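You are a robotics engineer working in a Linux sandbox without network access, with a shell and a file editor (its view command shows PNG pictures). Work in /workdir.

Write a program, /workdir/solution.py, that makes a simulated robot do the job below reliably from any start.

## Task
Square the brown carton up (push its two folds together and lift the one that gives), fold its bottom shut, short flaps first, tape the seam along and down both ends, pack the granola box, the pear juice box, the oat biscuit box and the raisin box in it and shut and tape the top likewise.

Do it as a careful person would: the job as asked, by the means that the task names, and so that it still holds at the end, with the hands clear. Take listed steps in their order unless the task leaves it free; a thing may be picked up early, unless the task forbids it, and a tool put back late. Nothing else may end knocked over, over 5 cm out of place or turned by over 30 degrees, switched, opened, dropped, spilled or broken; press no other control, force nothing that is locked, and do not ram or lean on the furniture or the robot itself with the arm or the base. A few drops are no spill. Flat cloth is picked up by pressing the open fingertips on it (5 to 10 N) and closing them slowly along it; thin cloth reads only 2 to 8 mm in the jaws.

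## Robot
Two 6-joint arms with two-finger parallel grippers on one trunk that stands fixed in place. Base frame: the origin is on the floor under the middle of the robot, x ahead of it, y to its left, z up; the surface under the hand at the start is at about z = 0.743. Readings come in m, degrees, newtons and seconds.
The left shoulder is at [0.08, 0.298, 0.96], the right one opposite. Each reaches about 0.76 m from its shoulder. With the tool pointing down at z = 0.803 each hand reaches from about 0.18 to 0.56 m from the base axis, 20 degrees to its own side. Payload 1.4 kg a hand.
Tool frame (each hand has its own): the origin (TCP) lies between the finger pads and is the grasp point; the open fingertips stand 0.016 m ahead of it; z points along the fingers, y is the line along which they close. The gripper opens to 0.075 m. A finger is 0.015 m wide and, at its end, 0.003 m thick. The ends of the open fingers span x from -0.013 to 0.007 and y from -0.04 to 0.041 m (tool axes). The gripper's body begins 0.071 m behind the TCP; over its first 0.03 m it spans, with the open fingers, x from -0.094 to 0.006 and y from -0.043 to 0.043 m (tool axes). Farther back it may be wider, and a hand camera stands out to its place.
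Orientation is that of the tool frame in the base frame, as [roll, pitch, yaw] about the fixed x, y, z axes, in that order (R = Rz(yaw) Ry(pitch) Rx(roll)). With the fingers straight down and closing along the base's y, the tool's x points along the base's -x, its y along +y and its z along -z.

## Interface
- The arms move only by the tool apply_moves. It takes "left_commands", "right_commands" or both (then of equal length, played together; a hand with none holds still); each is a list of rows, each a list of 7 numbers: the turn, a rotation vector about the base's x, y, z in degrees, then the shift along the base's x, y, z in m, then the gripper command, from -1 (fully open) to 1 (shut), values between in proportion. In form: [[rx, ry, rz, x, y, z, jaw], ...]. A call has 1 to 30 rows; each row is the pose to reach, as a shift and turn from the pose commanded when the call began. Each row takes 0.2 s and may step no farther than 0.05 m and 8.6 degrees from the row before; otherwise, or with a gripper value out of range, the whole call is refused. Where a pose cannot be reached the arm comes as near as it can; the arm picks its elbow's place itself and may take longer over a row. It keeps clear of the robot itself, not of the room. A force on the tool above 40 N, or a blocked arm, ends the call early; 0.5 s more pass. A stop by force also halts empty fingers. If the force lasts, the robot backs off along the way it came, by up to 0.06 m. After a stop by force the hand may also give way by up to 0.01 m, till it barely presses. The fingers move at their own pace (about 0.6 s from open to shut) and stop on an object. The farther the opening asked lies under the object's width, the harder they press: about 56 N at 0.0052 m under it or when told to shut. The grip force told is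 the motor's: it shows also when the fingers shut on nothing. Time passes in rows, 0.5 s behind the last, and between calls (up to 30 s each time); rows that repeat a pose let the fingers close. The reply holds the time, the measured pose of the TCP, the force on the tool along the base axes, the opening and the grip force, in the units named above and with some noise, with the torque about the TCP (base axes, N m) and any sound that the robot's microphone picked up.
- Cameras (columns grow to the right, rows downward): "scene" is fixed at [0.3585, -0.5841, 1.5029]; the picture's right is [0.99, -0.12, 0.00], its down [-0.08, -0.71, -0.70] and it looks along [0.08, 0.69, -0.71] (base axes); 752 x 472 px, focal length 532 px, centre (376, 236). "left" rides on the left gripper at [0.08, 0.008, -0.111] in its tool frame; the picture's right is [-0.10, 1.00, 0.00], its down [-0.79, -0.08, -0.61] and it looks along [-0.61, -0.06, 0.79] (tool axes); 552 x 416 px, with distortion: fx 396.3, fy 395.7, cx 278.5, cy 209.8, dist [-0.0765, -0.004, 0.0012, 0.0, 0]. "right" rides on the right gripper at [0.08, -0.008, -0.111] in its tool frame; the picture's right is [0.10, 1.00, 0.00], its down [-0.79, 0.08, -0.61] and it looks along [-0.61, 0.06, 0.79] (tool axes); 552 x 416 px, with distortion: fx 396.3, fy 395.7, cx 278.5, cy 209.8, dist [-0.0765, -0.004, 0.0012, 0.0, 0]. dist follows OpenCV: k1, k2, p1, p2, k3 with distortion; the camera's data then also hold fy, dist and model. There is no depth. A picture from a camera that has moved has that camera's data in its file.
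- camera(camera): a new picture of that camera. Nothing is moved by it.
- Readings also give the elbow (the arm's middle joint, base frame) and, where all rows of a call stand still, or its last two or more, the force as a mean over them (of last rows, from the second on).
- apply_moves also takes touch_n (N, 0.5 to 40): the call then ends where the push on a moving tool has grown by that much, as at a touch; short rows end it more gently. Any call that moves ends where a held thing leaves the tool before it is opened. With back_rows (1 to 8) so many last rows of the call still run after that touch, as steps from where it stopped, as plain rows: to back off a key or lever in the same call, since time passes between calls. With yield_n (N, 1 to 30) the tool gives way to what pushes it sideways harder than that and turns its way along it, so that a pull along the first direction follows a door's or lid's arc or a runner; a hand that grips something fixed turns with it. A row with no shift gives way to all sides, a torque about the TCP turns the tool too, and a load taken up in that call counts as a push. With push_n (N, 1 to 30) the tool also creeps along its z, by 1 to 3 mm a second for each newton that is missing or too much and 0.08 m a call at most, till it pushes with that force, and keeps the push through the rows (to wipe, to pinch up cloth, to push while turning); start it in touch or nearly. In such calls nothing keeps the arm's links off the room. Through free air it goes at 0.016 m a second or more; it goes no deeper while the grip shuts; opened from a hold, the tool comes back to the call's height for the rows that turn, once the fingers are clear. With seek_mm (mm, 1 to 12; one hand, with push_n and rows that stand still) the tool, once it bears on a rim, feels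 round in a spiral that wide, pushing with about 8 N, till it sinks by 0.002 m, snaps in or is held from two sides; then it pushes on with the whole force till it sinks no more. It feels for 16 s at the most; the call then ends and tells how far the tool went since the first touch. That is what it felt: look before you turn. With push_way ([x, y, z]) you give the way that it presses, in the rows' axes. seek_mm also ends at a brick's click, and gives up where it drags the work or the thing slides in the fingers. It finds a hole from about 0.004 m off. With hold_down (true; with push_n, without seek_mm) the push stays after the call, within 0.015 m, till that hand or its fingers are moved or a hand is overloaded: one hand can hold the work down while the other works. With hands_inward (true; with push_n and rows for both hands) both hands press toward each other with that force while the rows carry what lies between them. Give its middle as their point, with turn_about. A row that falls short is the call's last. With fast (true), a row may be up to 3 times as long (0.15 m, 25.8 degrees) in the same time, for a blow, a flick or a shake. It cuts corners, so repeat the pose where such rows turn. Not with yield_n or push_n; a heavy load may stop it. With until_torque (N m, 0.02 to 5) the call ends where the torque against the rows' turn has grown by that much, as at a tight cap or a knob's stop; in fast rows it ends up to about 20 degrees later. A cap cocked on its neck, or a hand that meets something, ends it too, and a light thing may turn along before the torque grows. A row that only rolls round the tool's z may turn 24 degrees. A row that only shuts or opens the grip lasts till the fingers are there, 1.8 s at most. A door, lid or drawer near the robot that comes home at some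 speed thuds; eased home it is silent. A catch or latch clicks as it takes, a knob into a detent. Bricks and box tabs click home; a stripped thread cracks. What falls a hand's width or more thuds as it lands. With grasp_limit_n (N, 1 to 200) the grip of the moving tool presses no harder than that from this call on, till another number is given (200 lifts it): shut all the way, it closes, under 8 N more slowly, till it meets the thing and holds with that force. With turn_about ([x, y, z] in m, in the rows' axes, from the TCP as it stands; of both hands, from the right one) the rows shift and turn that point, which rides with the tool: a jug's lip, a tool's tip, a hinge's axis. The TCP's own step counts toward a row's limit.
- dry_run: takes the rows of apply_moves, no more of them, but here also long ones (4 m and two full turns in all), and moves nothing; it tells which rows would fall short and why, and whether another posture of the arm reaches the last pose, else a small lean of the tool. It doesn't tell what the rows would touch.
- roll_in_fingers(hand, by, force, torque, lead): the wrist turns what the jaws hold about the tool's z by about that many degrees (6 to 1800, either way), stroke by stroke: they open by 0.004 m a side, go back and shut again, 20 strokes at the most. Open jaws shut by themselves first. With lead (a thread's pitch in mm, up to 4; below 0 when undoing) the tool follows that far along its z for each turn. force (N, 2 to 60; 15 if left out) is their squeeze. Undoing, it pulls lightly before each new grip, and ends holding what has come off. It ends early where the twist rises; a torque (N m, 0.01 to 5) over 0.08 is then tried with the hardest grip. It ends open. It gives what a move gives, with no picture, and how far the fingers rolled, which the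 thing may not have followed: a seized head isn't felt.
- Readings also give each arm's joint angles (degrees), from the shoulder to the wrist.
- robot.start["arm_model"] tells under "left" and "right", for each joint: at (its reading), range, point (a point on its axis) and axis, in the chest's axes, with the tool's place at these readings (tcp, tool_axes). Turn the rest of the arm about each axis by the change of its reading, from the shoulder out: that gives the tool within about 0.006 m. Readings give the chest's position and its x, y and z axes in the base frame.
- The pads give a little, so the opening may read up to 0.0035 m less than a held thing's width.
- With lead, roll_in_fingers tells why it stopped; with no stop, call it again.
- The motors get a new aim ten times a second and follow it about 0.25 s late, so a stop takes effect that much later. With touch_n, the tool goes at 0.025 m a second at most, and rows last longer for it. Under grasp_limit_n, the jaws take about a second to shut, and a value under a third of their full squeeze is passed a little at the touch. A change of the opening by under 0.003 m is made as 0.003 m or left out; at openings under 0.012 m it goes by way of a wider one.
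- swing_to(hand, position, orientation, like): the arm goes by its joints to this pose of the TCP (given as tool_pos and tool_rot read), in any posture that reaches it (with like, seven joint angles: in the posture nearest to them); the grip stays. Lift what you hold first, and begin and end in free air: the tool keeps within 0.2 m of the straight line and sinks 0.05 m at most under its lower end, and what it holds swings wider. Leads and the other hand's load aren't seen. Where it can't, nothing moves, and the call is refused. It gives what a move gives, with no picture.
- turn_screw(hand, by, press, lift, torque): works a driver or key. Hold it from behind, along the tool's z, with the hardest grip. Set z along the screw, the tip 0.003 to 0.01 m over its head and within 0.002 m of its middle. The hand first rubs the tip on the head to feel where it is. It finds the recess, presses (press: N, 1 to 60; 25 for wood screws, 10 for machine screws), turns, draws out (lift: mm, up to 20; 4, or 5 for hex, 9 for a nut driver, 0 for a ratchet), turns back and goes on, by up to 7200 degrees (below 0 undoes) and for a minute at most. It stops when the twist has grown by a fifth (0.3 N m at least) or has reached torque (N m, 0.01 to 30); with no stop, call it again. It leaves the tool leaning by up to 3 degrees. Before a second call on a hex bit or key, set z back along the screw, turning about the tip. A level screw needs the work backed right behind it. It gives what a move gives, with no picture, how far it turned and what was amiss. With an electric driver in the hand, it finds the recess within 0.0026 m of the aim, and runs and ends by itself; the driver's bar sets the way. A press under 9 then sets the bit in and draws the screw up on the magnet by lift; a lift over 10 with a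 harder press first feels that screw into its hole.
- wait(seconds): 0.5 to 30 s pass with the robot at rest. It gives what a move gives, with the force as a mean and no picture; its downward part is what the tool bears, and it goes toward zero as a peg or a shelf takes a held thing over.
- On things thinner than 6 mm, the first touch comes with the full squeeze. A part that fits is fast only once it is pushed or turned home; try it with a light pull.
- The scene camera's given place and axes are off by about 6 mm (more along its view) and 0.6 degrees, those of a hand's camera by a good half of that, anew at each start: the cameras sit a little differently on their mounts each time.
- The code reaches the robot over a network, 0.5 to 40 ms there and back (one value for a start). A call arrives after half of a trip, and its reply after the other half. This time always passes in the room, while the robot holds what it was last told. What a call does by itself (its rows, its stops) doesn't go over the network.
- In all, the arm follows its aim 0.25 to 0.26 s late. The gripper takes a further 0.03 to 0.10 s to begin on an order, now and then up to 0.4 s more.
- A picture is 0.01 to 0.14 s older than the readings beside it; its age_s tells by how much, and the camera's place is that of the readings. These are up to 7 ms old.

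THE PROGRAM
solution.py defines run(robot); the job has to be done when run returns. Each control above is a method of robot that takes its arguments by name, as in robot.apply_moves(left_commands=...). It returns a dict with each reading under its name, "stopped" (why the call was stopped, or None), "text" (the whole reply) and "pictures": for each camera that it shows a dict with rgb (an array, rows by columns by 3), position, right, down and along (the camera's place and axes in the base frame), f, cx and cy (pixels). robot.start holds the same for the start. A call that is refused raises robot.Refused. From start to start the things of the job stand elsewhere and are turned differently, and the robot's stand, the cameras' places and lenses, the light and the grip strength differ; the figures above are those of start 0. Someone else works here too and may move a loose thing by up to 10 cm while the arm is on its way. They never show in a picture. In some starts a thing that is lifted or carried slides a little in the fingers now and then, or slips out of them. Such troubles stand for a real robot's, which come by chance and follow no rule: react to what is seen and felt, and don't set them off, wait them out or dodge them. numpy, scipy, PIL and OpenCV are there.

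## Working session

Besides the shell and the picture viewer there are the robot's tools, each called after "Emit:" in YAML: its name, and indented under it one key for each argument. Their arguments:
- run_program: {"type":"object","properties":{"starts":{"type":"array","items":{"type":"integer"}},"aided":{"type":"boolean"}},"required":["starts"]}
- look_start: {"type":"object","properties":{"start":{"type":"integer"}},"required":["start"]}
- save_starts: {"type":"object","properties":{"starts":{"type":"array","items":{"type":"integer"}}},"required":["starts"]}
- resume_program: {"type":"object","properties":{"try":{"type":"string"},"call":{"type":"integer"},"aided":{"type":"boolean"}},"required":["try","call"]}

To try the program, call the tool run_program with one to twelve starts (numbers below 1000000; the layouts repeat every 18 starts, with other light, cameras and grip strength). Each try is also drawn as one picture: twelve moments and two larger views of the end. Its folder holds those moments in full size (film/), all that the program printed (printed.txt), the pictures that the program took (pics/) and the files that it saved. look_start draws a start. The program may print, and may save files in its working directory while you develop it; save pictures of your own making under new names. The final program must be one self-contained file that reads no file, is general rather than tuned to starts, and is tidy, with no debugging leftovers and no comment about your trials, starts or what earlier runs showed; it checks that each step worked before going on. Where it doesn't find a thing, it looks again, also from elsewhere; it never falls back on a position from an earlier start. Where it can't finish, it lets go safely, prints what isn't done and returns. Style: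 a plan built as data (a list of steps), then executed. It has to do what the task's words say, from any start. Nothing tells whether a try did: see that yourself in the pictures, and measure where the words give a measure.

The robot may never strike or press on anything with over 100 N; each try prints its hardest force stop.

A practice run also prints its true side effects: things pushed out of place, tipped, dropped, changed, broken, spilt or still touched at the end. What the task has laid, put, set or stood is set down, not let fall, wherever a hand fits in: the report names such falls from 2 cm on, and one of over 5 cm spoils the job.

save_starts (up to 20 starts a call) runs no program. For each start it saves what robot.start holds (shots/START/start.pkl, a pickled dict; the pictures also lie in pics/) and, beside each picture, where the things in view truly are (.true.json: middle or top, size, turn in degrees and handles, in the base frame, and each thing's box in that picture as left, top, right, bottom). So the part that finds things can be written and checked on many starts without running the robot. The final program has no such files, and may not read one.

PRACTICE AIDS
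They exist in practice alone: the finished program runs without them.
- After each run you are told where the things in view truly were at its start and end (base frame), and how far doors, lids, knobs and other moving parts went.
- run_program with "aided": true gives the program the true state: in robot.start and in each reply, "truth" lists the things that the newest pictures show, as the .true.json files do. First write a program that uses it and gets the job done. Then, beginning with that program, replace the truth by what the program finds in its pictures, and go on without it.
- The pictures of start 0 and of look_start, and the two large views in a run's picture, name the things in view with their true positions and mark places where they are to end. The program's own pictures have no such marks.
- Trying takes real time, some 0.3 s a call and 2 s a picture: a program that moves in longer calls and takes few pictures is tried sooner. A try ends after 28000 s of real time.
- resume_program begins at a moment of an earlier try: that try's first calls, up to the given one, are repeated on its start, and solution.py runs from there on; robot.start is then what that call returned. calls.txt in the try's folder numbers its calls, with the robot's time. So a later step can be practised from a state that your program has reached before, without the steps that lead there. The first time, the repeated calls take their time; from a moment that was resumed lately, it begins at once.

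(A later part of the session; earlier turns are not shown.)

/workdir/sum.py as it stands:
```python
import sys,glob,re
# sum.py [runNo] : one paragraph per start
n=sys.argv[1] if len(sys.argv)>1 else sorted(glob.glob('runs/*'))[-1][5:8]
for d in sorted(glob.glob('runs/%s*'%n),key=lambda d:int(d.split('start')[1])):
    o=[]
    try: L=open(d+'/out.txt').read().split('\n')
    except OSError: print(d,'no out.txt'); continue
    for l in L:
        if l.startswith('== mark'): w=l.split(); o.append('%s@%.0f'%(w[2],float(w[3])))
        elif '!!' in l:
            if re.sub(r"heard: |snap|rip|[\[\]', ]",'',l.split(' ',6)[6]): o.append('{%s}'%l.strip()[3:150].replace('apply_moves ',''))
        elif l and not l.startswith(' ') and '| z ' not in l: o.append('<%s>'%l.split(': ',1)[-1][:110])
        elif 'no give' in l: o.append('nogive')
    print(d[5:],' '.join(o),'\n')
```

Emit:
run_program:
  starts: [0,3,4,6,8,9,12,16]
  aided: true

```text
start 0: the program ran to its end; ended at 1158 s after 798 calls; force stops 0; side effects: none; picture: runs/086_start0/film.png
truly, at the start (base frame, m): brown carton middle [0.381, 0.049, 0.745], turned -70.0 degrees; granola box middle [0.296, 0.315, 0.761], turned -62.0 degrees; brown carton inside top [0.339, 0.034, 0.831], turned -70.0 degrees; pear juice box middle [0.433, 0.293, 0.761], turned -133.0 degrees; oat biscuit box middle [0.577, 0.228, 0.758], turned -107.0 degrees; raisin box middle [0.52, 0.382, 0.755], turned -83.0 degrees; brown carton front bottom flap middle [0.293, 0.017, 0.745], turned to 0.0 degrees (shut 90.0, open 0.0); brown carton left bottom flap middle [0.284, 0.051, 0.752], turned to 0.0 degrees (shut 90.0, open 0.0); brown carton left wall middle [0.369, 0.082, 0.752], turned to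 2.0 degrees (shut 90.0, open 0.0); brown carton back bottom flap middle [0.351, -0.143, 0.754], turned to 0.0 degrees (shut 90.0, open 0.0); brown carton right bottom flap middle [0.367, -0.174, 0.748], turned to -0.0 degrees (shut 90.0, open 0.0); brown carton back wall middle [0.439, -0.11, 0.754], turned to 178.0 degrees (shut 90.0, open 0.0); brown carton right wall middle [0.451, -0.144, 0.748], turned to 2.0 degrees (shut 90.0, open 0.0); brown carton left top flap middle [0.453, 0.113, 0.752], turned to 0.0 degrees (shut 90.0, open 0.0); brown carton front top flap middle [0.469, 0.081, 0.745], turned to 0.0 degrees (shut 90.0, open 0.0); brown carton back top flap middle [0.527, -0.078, 0.754], turned to 0.0 degrees (shut 90.0, open 0.0)
truly, at the end (base frame, m): brown carton middle [0.506, -0.099, 0.795], turned -45.0 degrees; brown carton back top flap middle [0.411, -0.189, 0.846], turned to 90.2 degrees (shut 90.0, open 0.0); brown carton back wall middle [0.381, -0.219, 0.795], turned to 89.2 degrees (shut 90.0, open 0.0); brown carton left top flap middle [0.388, -0.104, 0.842], turned to 90.0 degrees (shut 90.0, open 0.0); brown carton right top flap middle [0.499, -0.215, 0.842], turned to 90.0 degrees (shut 90.0, open 0.0); brown carton front top flap middle [0.475, -0.129, 0.846], turned to 90.3 degrees (shut 90.0, open 0.0); brown carton right wall middle [0.529, -0.246, 0.795], turned to 90.8 degrees (shut 90.0, open 0.0); brown carton left wall middle [0.358, -0.073, 0.795], turned to 90.8 degrees (shut 90.0, open 0.0)
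truly, parts that move: brown carton front bottom flap turns from 90 (shut) to 0 (open) degrees: 0 at the start, -5.5 to 90.3 on the way, 90 at the end; brown carton left bottom flap turns from 90 (shut) to 0 (open) degrees: 0 at the start, 0 to 102.6 on the way, 89.7 at the end; brown carton left wall turns from 90 (shut) to 0 (open) degrees: 2 at the start, 2 to 130.1 on the way, 90.8 at the end; brown carton back bottom flap turns from 90 (shut) to 0 (open) degrees: 0 at the start, -8.1 to 90.3 on the way, 90 at the end; brown carton right bottom flap turns from 90 (shut) to 0 (open) degrees: -0 at the start, -1 to 100.4 on the way, 89.7 at the end; brown carton back wall turns from 90 (shut) to 0 (open) degrees: 178 at the start, 49.9 to 178 on the way, 89.2 at the end; brown carton right wall turns from 90 (shut) to 0 (open) degrees: 2 at the start, 2 to 92.2 on the way, 90.8 at the end; brown carton left top flap turns from 90 (shut) to 0 (open) degrees: 0 at the start, 0 to 109.3 on the way, 90 at the end

start 3: the program ran to its end; ended at 1050 s after 574 calls; force stops 0; side effects: none; picture: runs/086_start3/film.png
truly, at the start (base frame, m): brown carton middle [0.467, -0.284, 0.746], turned -100.0 degrees; granola box middle [0.412, -0.008, 0.762], turned 172.0 degrees; brown carton inside top [0.423, -0.276, 0.832], turned -100.0 degrees; pear juice box middle [0.474, 0.119, 0.762], turned -103.0 degrees; oat biscuit box middle [0.646, -0.093, 0.759], turned 170.0 degrees; raisin box middle [0.539, -0.097, 0.756], turned -91.0 degrees; brown carton left bottom flap middle [0.384, -0.234, 0.753], turned to 0.0 degrees (shut 90.0, open 0.0); brown carton front bottom flap middle [0.374, -0.268, 0.746], turned to 0.0 degrees (shut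 90.0, open 0.0); brown carton left wall middle [0.473, -0.249, 0.753], turned to 2.0 degrees (shut 90.0, open 0.0); brown carton back bottom flap middle [0.345, -0.435, 0.755], turned to 0.0 degrees (shut 90.0, open 0.0); brown carton right bottom flap middle [0.343, -0.471, 0.749], turned to -0.0 degrees (shut 90.0, open 0.0); brown carton back wall middle [0.438, -0.451, 0.755], turned to 178.0 degrees (shut 90.0, open 0.0); brown carton left top flap middle [0.561, -0.265, 0.753], turned to 0.0 degrees (shut 90.0, open 0.0); brown carton front top flap middle [0.559, -0.3, 0.746], turned to 0.0 degrees (shut 90.0, open 0.0); brown carton right wall middle [0.431, -0.486, 0.749], turned to 2.0 degrees (shut 90.0, open 0.0); brown carton back top flap middle [0.53, -0.468, 0.755], turned to 0.0 degrees (shut 90.0, open 0.0)
truly, at the end (base frame, m): brown carton middle [0.49, -0.103, 0.746], turned -91.0 degrees; granola box middle [0.583, 0.163, 0.762], turned 161.0 degrees; pear juice box middle [0.474, 0.119, 0.762], turned -103.0 degrees; oat biscuit box middle [0.396, 0.171, 0.759], turned -108.0 degrees; raisin box middle [0.581, 0.08, 0.756], turned 2.0 degrees; brown carton back bottom flap middle [0.396, -0.111, 0.919], turned to 0.0 degrees (shut 90.0, open 0.0); brown carton right bottom flap middle [0.399, -0.228, 0.832], turned to 0.0 degrees (shut 90.0, open 0.0); brown carton back wall middle [0.49, -0.112, 0.919], turned to 93.2 degrees (shut 90.0, open 0.0); brown carton right wall middle [0.489, -0.229, 0.832], turned to 86.8 degrees (shut 90.0, open 0.0); brown carton left bottom flap middle [0.402, 0.015, 0.833], turned to 0.4 degrees (shut 90.0, open 0.0); brown carton front bottom flap middle [0.396, -0.102, 0.746], turned to 0.0 degrees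 (shut 90.0, open 0.0); brown carton back top flap middle [0.584, -0.113, 0.919], turned to 0.0 degrees (shut 90.0, open 0.0); brown carton right top flap middle [0.579, -0.23, 0.832], turned to -0.0 degrees (shut 90.0, open 0.0); brown carton left wall middle [0.491, 0.014, 0.833], turned to 86.8 degrees (shut 90.0, open 0.0)
truly, parts that move: brown carton left bottom flap turns from 90 (shut) to 0 (open) degrees: 0 at the start, 0 to 0.4 on the way, 0.4 at the end; brown carton front bottom flap turns from 90 (shut) to 0 (open) degrees: 0 at the start, 0 to 0 on the way, 0 at the end; brown carton left wall turns from 90 (shut) to 0 (open) degrees: 2 at the start, 2 to 135 on the way, 86.8 at the end; brown carton back bottom flap turns from 90 (shut) to 0 (open) degrees: 0 at the start, 0 to 0 on the way, 0 at the end; brown carton right bottom flap turns from 90 (shut) to 0 (open) degrees: -0 at the start, -0 to -0 on the way, 0 at the end; brown carton back wall turns from 90 (shut) to 0 (open) degrees: 178 at the start, 45 to 178 on the way, 93.2 at the end; brown carton left top flap turns from 90 (shut) to 0 (open) degrees: 0 at the start, 0 to 0 on the way, 0 at the end; brown carton front top flap turns from 90 (shut) to 0 (open) degrees: 0 at the start, 0 to 0 on the way, 0 at the end

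start 4: the program ran to its end; ended at 289 s after 144 calls; force stops 0; side effects: none; picture: runs/086_start4/film.png
truly, at the start (base frame, m): granola box middle [0.441, -0.017, 0.75], turned -67.0 degrees; brown carton inside top [0.462, -0.29, 0.82], turned -80.0 degrees; pear juice box middle [0.522, 0.103, 0.75], turned -131.0 degrees; oat biscuit box middle [0.594, -0.067, 0.747], turned 130.0 degrees; raisin box middle [0.649, 0.049, 0.744], turned -95.0 degrees; brown carton left bottom flap middle [0.411, -0.264, 0.741], turned to 0.0 degrees (shut 90.0, open 0.0); brown carton front bottom flap middle [0.413, -0.299, 0.734], turned to 0.0 degrees (shut 90.0, open 0.0); brown carton left wall middle [0.499, -0.248, 0.741], turned to 2.0 degrees (shut 90.0, open 0.0); brown carton back bottom flap middle [0.443, -0.466, 0.744], turned to 0.0 degrees (shut 90.0, open 0.0); brown carton left top flap middle [0.588, -0.232, 0.741], turned to 0.0 degrees (shut 90.0, open 0.0); brown carton front top flap middle [0.598, -0.265, 0.734], turned to 0.0 degrees (shut 90.0, open 0.0); brown carton right bottom flap middle [0.453, -0.5, 0.737], turned to -0.0 degrees (shut 90.0, open 0.0); brown carton back wall middle [0.536, -0.449, 0.744], turned to 178.0 degrees (shut 90.0, open 0.0); brown carton right wall middle [0.542, -0.484, 0.737], turned to 2.0 degrees (shut 90.0, open 0.0); brown carton back top flap middle [0.628, -0.433, 0.744], turned to 0.0 degrees (shut 90.0, open 0.0); brown carton right top flap middle [0.63, -0.468, 0.737], turned to -0.0 degrees (shut 90.0, open 0.0)
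truly, at the end (base frame, m): brown carton middle [0.391, -0.108, 0.734], turned -90.0 degrees; granola box middle [0.471, 0.233, 0.75], turned -9.0 degrees; pear juice box middle [0.595, 0.211, 0.75], turned 170.0 degrees; oat biscuit box middle [0.594, -0.067, 0.747], turned 130.0 degrees; raisin box middle [0.649, 0.049, 0.744], turned -95.0 degrees; brown carton back bottom flap middle [0.297, -0.109, 0.907], turned to 0.0 degrees (shut 90.0, open 0.0); brown carton back wall middle [0.391, -0.109, 0.907], turned to 90.2 degrees (shut 90.0, open 0.0); brown carton right bottom flap middle [0.301, -0.23, 0.82], turned to -0.0 degrees (shut 90.0, open 0.0); brown carton right wall middle [0.391, -0.23, 0.821], turned to 89.8 degrees (shut 90.0, open 0.0); brown carton back top flap middle [0.485, -0.109, 0.907], turned to 0.0 degrees (shut 90.0, open 0.0); brown carton left bottom flap middle [0.301, 0.013, 0.821], turned to 0.0 degrees (shut 90.0, open 0.0); brown carton right top flap middle [0.481, -0.23, 0.82], turned to -0.0 degrees (shut 90.0, open 0.0); brown carton front bottom flap middle [0.297, -0.108, 0.734], turned to 0.0 degrees (shut 90.0, open 0.0); brown carton left wall middle [0.391, 0.013, 0.821], turned to 89.8 degrees (shut 90.0, open 0.0); brown carton left top flap middle [0.481, 0.013, 0.821], turned to 0.0 degrees (shut 90.0, open 0.0); brown carton front top flap middle [0.485, -0.108, 0.734], turned to 0.0 degrees (shut 90.0, open 0.0)
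truly, parts that move: brown carton left bottom flap turns from 90 (shut) to 0 (open) degrees: 0 at the start, 0 to 0 on the way, 0 at the end; brown carton front bottom flap turns from 90 (shut) to 0 (open) degrees: 0 at the start, 0 to 0 on the way, 0 at the end; brown carton left wall turns from 90 (shut) to 0 (open) degrees: 2 at the start, 2 to 135 on the way, 89.8 at the end; brown carton back bottom flap turns from 90 (shut) to 0 (open) degrees: 0 at the start, 0 to 0 on the way, 0 at the end; brown carton left top flap turns from 90 (shut) to 0 (open) degrees: 0 at the start, 0 to 0 on the way, 0 at the end; brown carton front top flap turns from 90 (shut) to 0 (open) degrees: 0 at the start, 0 to 0 on the way, 0 at the end; brown carton right bottom flap turns from 90 (shut) to 0 (open) degrees: -0 at the start, -0 to -0 on the way, -0 at the end; brown carton back wall turns from 90 (shut) to 0 (open) degrees: 178 at the start, 45 to 178 on the way, 90.2 at the end

start 6: the program ran to its end; ended at 1237 s after 949 calls; force stops 0; side effects: none; picture: runs/086_start6/film.png
truly, at the start (base frame, m): brown carton middle [0.402, -0.086, 0.74], turned -83.0 degrees; granola box middle [0.474, 0.134, 0.756], turned 169.0 degrees; brown carton inside top [0.358, -0.092, 0.827], turned -83.0 degrees; pear juice box middle [0.35, 0.105, 0.756], turned 166.0 degrees; oat biscuit box middle [0.487, 0.322, 0.753], turned -23.0 degrees; raisin box middle [0.331, 0.196, 0.75], turned 13.0 degrees; brown carton left bottom flap middle [0.308, -0.063, 0.747], turned to 0.0 degrees (shut 90.0, open 0.0); brown carton front bottom flap middle [0.309, -0.098, 0.74], turned to 0.0 degrees (shut 90.0, open 0.0); brown carton left wall middle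 [0.398, -0.051, 0.747], turned to 2.0 degrees (shut 90.0, open 0.0); brown carton left top flap middle [0.487, -0.04, 0.747], turned to 0.0 degrees (shut 90.0, open 0.0); brown carton back bottom flap middle [0.33, -0.266, 0.75], turned to 0.0 degrees (shut 90.0, open 0.0); brown carton front top flap middle [0.495, -0.074, 0.74], turned to 0.0 degrees (shut 90.0, open 0.0); brown carton back wall middle [0.423, -0.255, 0.75], turned to 178.0 degrees (shut 90.0, open 0.0); brown carton right bottom flap middle [0.338, -0.301, 0.743], turned to -0.0 degrees (shut 90.0, open 0.0); brown carton right wall middle [0.428, -0.29, 0.743], turned to 2.0 degrees (shut 90.0, open 0.0); brown carton back top flap middle [0.516, -0.243, 0.75], turned to 0.0 degrees (shut 90.0, open 0.0)
truly, at the end (base frame, m): brown carton middle [0.392, -0.225, 0.875], turned -40.0 degrees; granola box middle [0.553, 0.21, 0.756], turned 169.0 degrees; brown carton inside top [0.448, -0.158, 0.919], turned -40.0 degrees; pear juice box middle [0.403, 0.264, 0.756], turned 143.0 degrees; oat biscuit box middle [0.487, 0.322, 0.753], turned -23.0 degrees; raisin box middle [0.331, 0.196, 0.75], turned 13.0 degrees; brown carton front bottom flap middle [0.42, -0.191, 0.925], turned to 90.2 degrees (shut 90.0, open 0.0); brown carton left bottom flap middle [0.387, -0.107, 0.921], turned to 90.0 degrees (shut 90.0, open 0.0); brown carton left wall middle [0.354, -0.08, 0.875], turned to 90.0 degrees (shut 90.0, open 0.0); brown carton back bottom flap middle [0.475, -0.124, 0.925], turned to 90.3 degrees (shut 90.0, open 0.0); brown carton right bottom flap middle [0.508, -0.208, 0.921], turned to 90.0 degrees (shut 90.0, open 0.0); brown carton front top flap middle [0.392, -0.225, 0.781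], turned to -0.1 degrees (shut 90.0, open 0.0); brown carton left top flap middle [0.354, -0.08, 0.785], turned to -0.0 degrees (shut 90.0, open 0.0); brown carton back wall middle [0.503, -0.091, 0.875], turned to 90.0 degrees (shut 90.0, open 0.0); brown carton right wall middle [0.541, -0.235, 0.875], turned to 90.0 degrees (shut 90.0, open 0.0); brown carton back top flap middle [0.503, -0.091, 0.781], turned to 0.9 degrees (shut 90.0, open 0.0)
truly, parts that move: brown carton left bottom flap turns from 90 (shut) to 0 (open) degrees: 0 at the start, 0 to 97.7 on the way, 90 at the end; brown carton front bottom flap turns from 90 (shut) to 0 (open) degrees: 0 at the start, 0 to 90.3 on the way, 90.2 at the end; brown carton left wall turns from 90 (shut) to 0 (open) degrees: 2 at the start, 2 to 135 on the way, 90 at the end; brown carton left top flap turns from 90 (shut) to 0 (open) degrees: 0 at the start, 0 to 0 on the way, -0 at the end; brown carton back bottom flap turns from 90 (shut) to 0 (open) degrees: 0 at the start, -10 to 90.3 on the way, 90.3 at the end; brown carton front top flap turns from 90 (shut) to 0 (open) degrees: 0 at the start, -6.1 to 5.9 on the way, -0.1 at the end; brown carton back wall turns from 90 (shut) to 0 (open) degrees: 178 at the start, 45 to 178 on the way, 90 at the end; brown carton right bottom flap turns from 90 (shut) to 0 (open) degrees: -0 at the start, -0.2 to 97.3 on the way, 90 at the end

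start 8: the program ran to its end; ended at 1268 s after 837 calls; force stops 0; side effects: none; picture: runs/086_start8/film.png
truly, at the start (base frame, m): brown carton middle [0.52, -0.119, 0.739], turned -95.0 degrees; granola box middle [0.469, 0.092, 0.755], turned -4.0 degrees; brown carton inside top [0.475, -0.114, 0.825], turned -95.0 degrees; pear juice box middle [0.456, 0.198, 0.755], turned 29.0 degrees; oat biscuit box middle [0.599, 0.143, 0.752], turned -136.0 degrees; raisin box middle [0.708, 0.174, 0.749], turned 159.0 degrees; brown carton left bottom flap middle [0.433, -0.075, 0.745], turned to 0.0 degrees (shut 90.0, open 0.0); brown carton front bottom flap middle [0.426, -0.11, 0.739], turned to 0.0 degrees (shut 90.0, open 0.0); brown carton back bottom flap middle [0.41, -0.279, 0.748], turned to 0.0 degrees (shut 90.0, open 0.0); brown carton left wall middle [0.523, -0.084, 0.745], turned to 2.0 degrees (shut 90.0, open 0.0); brown carton right bottom flap middle [0.411, -0.314, 0.742], turned to -0.0 degrees (shut 90.0, open 0.0); brown carton back wall middle [0.504, -0.288, 0.748], turned to 178.0 degrees (shut 90.0, open 0.0); brown carton left top flap middle [0.613, -0.092, 0.745], turned to 0.0 degrees (shut 90.0, open 0.0); brown carton front top flap middle [0.613, -0.127, 0.739], turned to 0.0 degrees (shut 90.0, open 0.0)
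truly, at the end (base frame, m): brown carton middle [0.538, -0.096, 0.789], turned -48.0 degrees; brown carton back top flap middle [0.44, -0.183, 0.84], turned to 90.2 degrees (shut 90.0, open 0.0); brown carton back wall middle [0.408, -0.212, 0.789], turned to 90.1 degrees (shut 90.0, open 0.0); brown carton left top flap middle [0.42, -0.096, 0.836], turned to 90.0 degrees (shut 90.0, open 0.0); brown carton right top flap middle [0.525, -0.213, 0.836], turned to 90.0 degrees (shut 90.0, open 0.0); brown carton front top flap middle [0.505, -0.125, 0.84], turned to 90.3 degrees (shut 90.0, open 0.0); brown carton left wall middle [0.392, -0.064, 0.789], turned to 89.9 degrees (shut 90.0, open 0.0); brown carton right wall middle [0.554, -0.245, 0.789], turned to 89.9 degrees (shut 90.0, open 0.0); red tape gun middle [0.493, -0.557, 0.766], turned 5.0 degrees
truly, parts that move: brown carton left bottom flap turns from 90 (shut) to 0 (open) degrees: 0 at the start, 0 to 96.4 on the way, 89.7 at the end; brown carton front bottom flap turns from 90 (shut) to 0 (open) degrees: 0 at the start, 0 to 90.3 on the way, 90 at the end; brown carton back bottom flap turns from 90 (shut) to 0 (open) degrees: 0 at the start, -8.7 to 90.3 on the way, 90.1 at the end; brown carton left wall turns from 90 (shut) to 0 (open) degrees: 2 at the start, 2 to 135 on the way, 89.9 at the end; brown carton right bottom flap turns from 90 (shut) to 0 (open) degrees: -0 at the start, -0 to 98.3 on the way, 89.7 at the end; brown carton back wall turns from 90 (shut) to 0 (open) degrees: 178 at the start, 45 to 178 on the way, 90.1 at the end; brown carton left top flap turns from 90 (shut) to 0 (open) degrees: 0 at the start, -0.5 to 104.6 on the way, 90 at the end; brown carton front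 top flap turns from 90 (shut) to 0 (open) degrees: 0 at the start, -9.6 to 90.3 on the way, 90.3 at the end

start 9: the program ran to its end; ended at 1411 s after 936 calls; force stops 1, the hardest at 40 N; side effects: none; picture: runs/086_start9/film.png
truly, at the start (base frame, m): brown carton middle [0.365, -0.075, 0.733], turned 9.0 degrees; granola box middle [0.4, 0.212, 0.749], turned 151.0 degrees; brown carton inside top [0.371, -0.119, 0.819], turned 9.0 degrees; pear juice box middle [0.235, 0.341, 0.749], turned -132.0 degrees; oat biscuit box middle [0.328, 0.377, 0.746], turned 97.0 degrees; raisin box middle [0.472, 0.366, 0.743], turned -48.0 degrees; brown carton left wall middle [0.33, -0.08, 0.74], turned to 2.0 degrees (shut 90.0, open 0.0); brown carton left top flap middle [0.316, 0.009, 0.74], turned to 0.0 degrees (shut 90.0, open 0.0); brown carton left bottom flap middle [0.343, -0.169, 0.74], turned to 0.0 degrees (shut 90.0, open 0.0); brown carton front top flap middle [0.351, 0.018, 0.733], turned to 0.0 degrees (shut 90.0, open 0.0); brown carton front bottom flap middle [0.379, -0.167, 0.733], turned to 0.0 degrees (shut 90.0, open 0.0); brown carton back wall middle [0.533, -0.049, 0.742], turned to 178.0 degrees (shut 90.0, open 0.0); brown carton back top flap middle [0.519, 0.044, 0.742], turned to 0.0 degrees (shut 90.0, open 0.0); brown carton back bottom flap middle [0.547, -0.142, 0.742], turned to 0.0 degrees (shut 90.0, open 0.0); brown carton right top flap middle [0.554, 0.045, 0.736], turned to -0.0 degrees (shut 90.0, open 0.0); brown carton right bottom flap middle [0.581, -0.133, 0.736], turned to 0.0 degrees (shut 90.0, open 0.0)
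truly, at the end (base frame, m): brown carton middle [0.525, -0.098, 0.783], turned -54.0 degrees; brown carton back top flap middle [0.419, -0.174, 0.834], turned to 90.2 degrees (shut 90.0, open 0.0); brown carton back wall middle [0.384, -0.199, 0.783], turned to 89.6 degrees (shut 90.0, open 0.0); brown carton right top flap middle [0.501, -0.212, 0.83], turned to 90.0 degrees (shut 90.0, open 0.0); brown carton left top flap middle [0.408, -0.085, 0.83], turned to 90.0 degrees (shut 90.0, open 0.0); brown carton right wall middle [0.526, -0.247, 0.783], turned to 90.4 degrees (shut 90.0, open 0.0); brown carton front top flap middle [0.49, -0.124, 0.834], turned to 90.3 degrees (shut 90.0, open 0.0); brown carton left wall middle [0.383, -0.05, 0.783], turned to 90.4 degrees (shut 90.0, open 0.0)
truly, parts that move: brown carton left wall turns from 90 (shut) to 0 (open) degrees: 2 at the start, 2 to 135 on the way, 90.4 at the end; brown carton left top flap turns from 90 (shut) to 0 (open) degrees: 0 at the start, -0.6 to 101.6 on the way, 90 at the end; brown carton left bottom flap turns from 90 (shut) to 0 (open) degrees: 0 at the start, 0 to 107.7 on the way, 89.7 at the end; brown carton front top flap turns from 90 (shut) to 0 (open) degrees: 0 at the start, -9.5 to 90.3 on the way, 90.3 at the end; brown carton front bottom flap turns from 90 (shut) to 0 (open) degrees: 0 at the start, -4.1 to 90.3 on the way, 90.1 at the end; brown carton back wall turns from 90 (shut) to 0 (open) degrees: 178 at the start, 45 to 178 on the way, 89.6 at the end; brown carton back top flap turns from 90 (shut) to 0 (open) degrees: 0 at the start, -3.4 to 90.3 on the way, 90.2 at the end; brown carton back bottom flap turns from 90 (shut) to 0 (open) degrees: 0 at the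 start, -8.3 to 90.3 on the way, 90 at the end

start 12: the program ran to its end; ended at 1012 s after 641 calls; force stops 0; side effects: bp carton back top is still touched; picture: runs/086_start12/film.png
truly, at the start (base frame, m): brown carton middle [0.495, -0.036, 0.748], turned -62.0 degrees; granola box middle [0.345, 0.218, 0.764], turned -9.0 degrees; brown carton inside top [0.456, -0.058, 0.835], turned -62.0 degrees; pear juice box middle [0.446, 0.39, 0.764], turned 91.0 degrees; oat biscuit box middle [0.566, 0.263, 0.761], turned -65.0 degrees; raisin box middle [0.481, 0.158, 0.758], turned 22.0 degrees; brown carton left bottom flap middle [0.4, -0.048, 0.755], turned to 0.0 degrees (shut 90.0, open 0.0); brown carton front bottom flap middle [0.413, -0.081, 0.748], turned to 0.0 degrees (shut 90.0, open 0.0); brown carton left wall middle [0.479, -0.006, 0.755], turned to 2.0 degrees (shut 90.0, open 0.0); brown carton back bottom flap middle [0.494, -0.231, 0.758], turned to 0.0 degrees (shut 90.0, open 0.0); brown carton left top flap middle [0.558, 0.037, 0.755], turned to 0.0 degrees (shut 90.0, open 0.0); brown carton front top flap middle [0.578, 0.008, 0.748], turned to 0.0 degrees (shut 90.0, open 0.0); brown carton right bottom flap middle [0.514, -0.26, 0.751], turned to -0.0 degrees (shut 90.0, open 0.0); brown carton back wall middle [0.576, -0.186, 0.758], turned to 178.0 degrees (shut 90.0, open 0.0); brown carton right wall middle [0.593, -0.217, 0.751], turned to 2.0 degrees (shut 90.0, open 0.0)
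truly, at the end (base frame, m): brown carton middle [0.511, 0.007, 0.798], turned -81.0 degrees; pear juice box middle [0.405, -0.059, 0.792], turned -81.0 degrees; brown carton right top flap middle [0.45, -0.079, 0.865], turned to 82.1 degrees (shut 90.0, open 0.0); brown carton back top flap middle [0.38, -0.007, 0.912], turned to 32.1 degrees (shut 90.0, open 0.0); brown carton left top flap middle [0.421, 0.076, 0.861], turned to 88.5 degrees (shut 90.0, open 0.0); brown carton right wall middle [0.446, -0.123, 0.814], turned to 92.1 degrees (shut 90.0, open 0.0); brown carton left wall middle [0.407, 0.117, 0.814], turned to 92.1 degrees (shut 90.0, open 0.0); brown carton back wall middle [0.342, -0.013, 0.83], turned to 87.9 degrees (shut 90.0, open 0.0); brown carton front top flap middle [0.528, 0.01, 0.89], turned to 0.2 degrees (shut 90.0, open 0.0); leaflet middle [0.804, 0.015, 0.879], turned -77.0 degrees; red tape gun middle [0.424, -0.507, 0.775], turned 69.0 degrees
truly, parts that move: brown carton left bottom flap turns from 90 (shut) to 0 (open) degrees: 0 at the start, 0 to 98.9 on the way, 89.7 at the end; brown carton front bottom flap turns from 90 (shut) to 0 (open) degrees: 0 at the start, -4.8 to 90.3 on the way, 90 at the end; brown carton left wall turns from 90 (shut) to 0 (open) degrees: 2 at the start, 2 to 135 on the way, 92.1 at the end; brown carton back bottom flap turns from 90 (shut) to 0 (open) degrees: 0 at the start, -8.7 to 90.3 on the way, 90 at the end; brown carton left top flap turns from 90 (shut) to 0 (open) degrees: 0 at the start, -0.7 to 102.4 on the way, 88.5 at the end; brown carton front top flap turns from 90 (shut) to 0 (open) degrees: 0 at the start, -5.7 to 11.7 on the way, 0.2 at the end; brown carton right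 bottom flap turns from 90 (shut) to 0 (open) degrees: -0 at the start, -4.2 to 101 on the way, 89.7 at the end; brown carton back wall turns from 90 (shut) to 0 (open) degrees: 178 at the start, 45 to 178 on the way, 87.9 at the end

start 16: the program ran to its end; ended at 791 s after 460 calls; force stops 0; side effects: none; picture: runs/086_start16/film.png
truly, at the start (base frame, m): brown carton middle [0.392, -0.254, 0.737], turned -106.0 degrees; granola box middle [0.434, -0.025, 0.753], turned -29.0 degrees; brown carton inside top [0.349, -0.242, 0.824], turned -106.0 degrees; pear juice box middle [0.485, 0.136, 0.753], turned 18.0 degrees; oat biscuit box middle [0.655, 0.053, 0.75], turned -11.0 degrees; raisin box middle [0.586, -0.114, 0.747], turned 112.0 degrees; brown carton left bottom flap middle [0.314, -0.196, 0.744], turned to 0.0 degrees (shut 90.0, open 0.0); brown carton front bottom flap middle [0.301, -0.228, 0.737], turned to 0.0 degrees (shut 90.0, open 0.0); brown carton left wall middle [0.401, -0.22, 0.744], turned to 2.0 degrees (shut 90.0, open 0.0); brown carton back bottom flap middle [0.255, -0.392, 0.747], turned to 0.0 degrees (shut 90.0, open 0.0); brown carton back wall middle [0.346, -0.417, 0.747], turned to 178.0 degrees (shut 90.0, open 0.0); brown carton left top flap middle [0.488, -0.244, 0.744], turned to 0.0 degrees (shut 90.0, open 0.0); brown carton front top flap middle [0.482, -0.279, 0.737], turned to 0.0 degrees (shut 90.0, open 0.0); brown carton back top flap middle [0.436, -0.443, 0.747], turned to 0.0 degrees (shut 90.0, open 0.0)
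truly, at the end (base frame, m): brown carton middle [0.381, -0.195, 0.872], turned -46.0 degrees; granola box middle [0.378, 0.188, 0.753], turned -20.0 degrees; brown carton inside top [0.444, -0.135, 0.917], turned -46.0 degrees; pear juice box middle [0.485, 0.136, 0.753], turned 18.0 degrees; oat biscuit box middle [0.655, 0.053, 0.75], turned -11.0 degrees; raisin box middle [0.344, 0.095, 0.747], turned 145.0 degrees; brown carton front bottom flap middle [0.404, -0.173, 0.952], turned to 47.3 degrees (shut 90.0, open 0.0); brown carton left bottom flap middle [0.389, -0.078, 0.921], turned to 87.2 degrees (shut 90.0, open 0.0); brown carton back bottom flap middle [0.483, -0.098, 0.951], turned to 49.4 degrees (shut 90.0, open 0.0); brown carton left wall middle [0.36, -0.047, 0.872], turned to 89.8 degrees (shut 90.0, open 0.0); brown carton right bottom flap middle [0.498, -0.192, 0.921], turned to 87.3 degrees (shut 90.0, open 0.0); brown carton front top flap middle [0.381, -0.195, 0.778], turned to -0.3 degrees (shut 90.0, open 0.0); brown carton right wall middle [0.528, -0.223, 0.872], turned to 89.8 degrees (shut 90.0, open 0.0); brown carton back wall middle [0.507, -0.075, 0.872], turned to 90.2 degrees (shut 90.0, open 0.0); brown carton left top flap middle [0.359, -0.047, 0.782], turned to -0.0 degrees (shut 90.0, open 0.0); brown carton back top flap middle [0.506, -0.076, 0.778], turned to 0.7 degrees (shut 90.0, open 0.0)
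truly, parts that move: brown carton left bottom flap turns from 90 (shut) to 0 (open) degrees: 0 at the start, -3.5 to 97.9 on the way, 87.2 at the end; brown carton front bottom flap turns from 90 (shut) to 0 (open) degrees: 0 at the start, -1.1 to 90.3 on the way, 47.3 at the end; brown carton left wall turns from 90 (shut) to 0 (open) degrees: 2 at the start, 2 to 135 on the way, 89.8 at the end; brown carton back bottom flap turns from 90 (shut) to 0 (open) degrees: 0 at the start, -7.3 to 90.3 on the way, 49.4 at the end; brown carton back wall turns from 90 (shut) to 0 (open) degrees: 178 at the start, 45 to 178 on the way, 90.2 at the end; brown carton left top flap turns from 90 (shut) to 0 (open) degrees: 0 at the start, 0 to 0 on the way, -0 at the end; brown carton front top flap turns from 90 (shut) to 0 (open) degrees: 0 at the start, -10.3 to 2.9 on the way, -0.3 at the end; brown carton back top flap turns from 90 (shut) to 0 (open) degrees: 0 at the start, -1.2 to 9.7 on the way, 0.7 at the end
```

```bash
cd /workdir; sed -i "s/if l.startswith('== mark'): w/if l.startswith('== mark rec'): pass\n        elif l.startswith('== mark'): w/" sum.py; python3 sum.py 086; grep -h "mark end" runs/086*/out.txt
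```

```text
086_start0 survey@17 square@93 stand@116 shorts@183 longs@301 tape@432 flip@530 pack1@585 pack2@625 pack3@660 pack4@697 <the short flaps do not stay down> fail1@815 shorts2@870 <a long flap springs back> fail2@935 longs2@1024 tape2@1130 home@1154 clear@1158 end@1158 

086_start3 survey@17 <the raisin box has been moved> fail1@28 <the carton springs back> fail2@146 <the carton springs back> fail3@222 square@300 <the carton does not get to where there is room> fail4@417 <the carton does not get to where there is room> fail5@506 <the carton does not get to where there is room> fail6@593 <the carton does not get to where there is room> fail7@681 <the carton does not get to where there is room> fail8@775 <the carton does not get to where there is room> fail9@863 <the carton does not get to where there is room> fail10@954 <the carton does not get to where there is room> fail11@1043 <GAVE UP (Failed) at stand> end@1050 

086_start4 survey@16 <the carton springs back> fail1@154 square@208 <there is no place on the table for this work> fail2@208 <there is no place on the table for this work> fail3@217 <there is no place on the table for this work> fail4@228 <there is no place on the table for this work> fail5@238 <there is no place on the table for this work> fail6@248 <there is no place on the table for this work> fail7@258 <there is no place on the table for this work> fail8@268 <there is no place on the table for this work> fail9@278 <GAVE UP (Failed) at stand> end@288 

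086_start6 survey@18 square@111 stand@133 shorts@218 longs@366 <the roller has left its line> fail1@457 <the roller has left its line> fail2@560 <the roller has left its line> fail3@662 <the roller has left its line> fail4@761 <the roller has left its line> fail5@864 <the roller has left its line> fail6@969 <the roller has left its line> fail7@1070 <the roller has left its line> fail8@1208 <GAVE UP (Failed) at tape> end@1237 

086_start8 survey@17 square@116 stand@139 shorts@207 longs@381 tape@513 flip@600 pack1@656 pack2@695 pack3@745 pack4@803 {876.0 ['stopped in row 3 (left hand): the held thing left the tool; the commanded pose is now the measured one']} <the arms stopped short: stopped in row 3 (left hand): the held thing left the tool; the commanded pose is now > fail1@878 {884.4 ['stopped in row 15 (right hand): the held thing left the tool; the commanded pose is now the measured one']} <the arms stopped short: stopped in row 15 (right hand): the held thing left the tool; the commanded pose is no> fail2@886 shorts2@926 <the carton does not get to where there is room> fail3@1039 longs2@1131 tape2@1244 home@1265 clear@1268 end@1268 

086_start9 survey@17 {39.2 ['stopped in row 21 (right hand): the force on the tool passed its limit at 40 N (the readings are from after the stop); the comma} <the arms stopped short: stopped in row 21 (right hand): the force on the tool passed its limit at 40 N (the re> fail1@41 <the carton springs back> fail2@143 square@218 stand@262 <the short flaps do not stay down> fail3@329 shorts@366 longs@484 <the tape does not take> fail4@553 tape@696 flip@821 pack1@900 pack2@936 pack3@972 {979.6 ["right hand out of reach, approached as far as the arm can: row 11 (row 11: the arm would meet the robot's body; short by 0.006 } {1000.9 ["left hand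 out of reach, approached as far as the arm can: row 6 (row 6: the arm would meet the robot's body; short by 0.008 m } {1002.5 ["left hand out of reach, approached as far as the arm can: row 1 (row 1: the arm would meet the robot's body; short by 0.006 m } pack4@1046 <the short flaps do not stay down> fail5@1133 shorts2@1172 longs2@1276 tape2@1387 home@1408 clear@1411 end@1411 

086_start12 survey@18 square@98 stand@137 shorts@206 longs@355 tape@492 <the carton has not turned> fail1@572 flip@646 pack1@727 pack2@771 pack3@807 <the raisin box has been moved> fail2@811 pack4@864 <the short flaps do not stay down> fail3@972 {997.0 ['stopped in row 4 (right hand): the held thing left the tool; the commanded pose is now the measured one']} <the arms stopped short: stopped in row 4 (right hand): the held thing left the tool; the commanded pose is now> fail4@998 {999.7 ['stopped in row 2 (right hand): the held thing left the tool; the commanded pose is now the measured one']} <the arms stopped short: stopped in row 2 (right hand): the held thing left the tool; the commanded pose is now> fail5@1001 {1003.8 ['stopped in row 8 (left hand): the held thing left the tool; the commanded pose is now the measured one']} <the arms stopped short: stopped in row 8 (left hand): the held thing left the tool; the commanded pose is now > fail6@1005 {1010.6 ['stopped in row 10 (right hand): the held thing left the tool; the commanded pose is now the measured one']} <the arms stopped short: stopped in row 10 (right hand): the held thing left the tool; the commanded pose is no> <GAVE UP (Failed) at shorts2> end@1012 

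086_start16 survey@17 square@130 stand@154 shorts@241 <the carton does not get to where there is room> fail1@336 longs@428 <the carton does not get to where there is room> fail2@529 <the carton does not get to where there is room> fail3@633 <the carton does not get to where there is room> fail4@742 <the right hand cannot reach [ 0.35  -0.821  0.829]> fail5@749 <the right hand cannot reach [ 0.35  -0.821  0.829]> fail6@758 <the right hand cannot reach [ 0.35  -0.821  0.829]> fail7@766 <the right hand cannot reach [ 0.35  -0.821  0.829]> fail8@774 <the right hand cannot reach [ 0.35  -0.821  0.829]> fail9@783 <GAVE UP (Failed) at tape> end@791 

== mark end 1157.7 cpu 61
== mark end 1012.0 cpu 59
== mark end 791.2 cpu 86
== mark end 1050.1 cpu 55
== mark end 288.5 cpu 53
== mark end 1237.0 cpu 53
== mark end 1268.1 cpu 69
== mark end 1411.4 cpu 76
```

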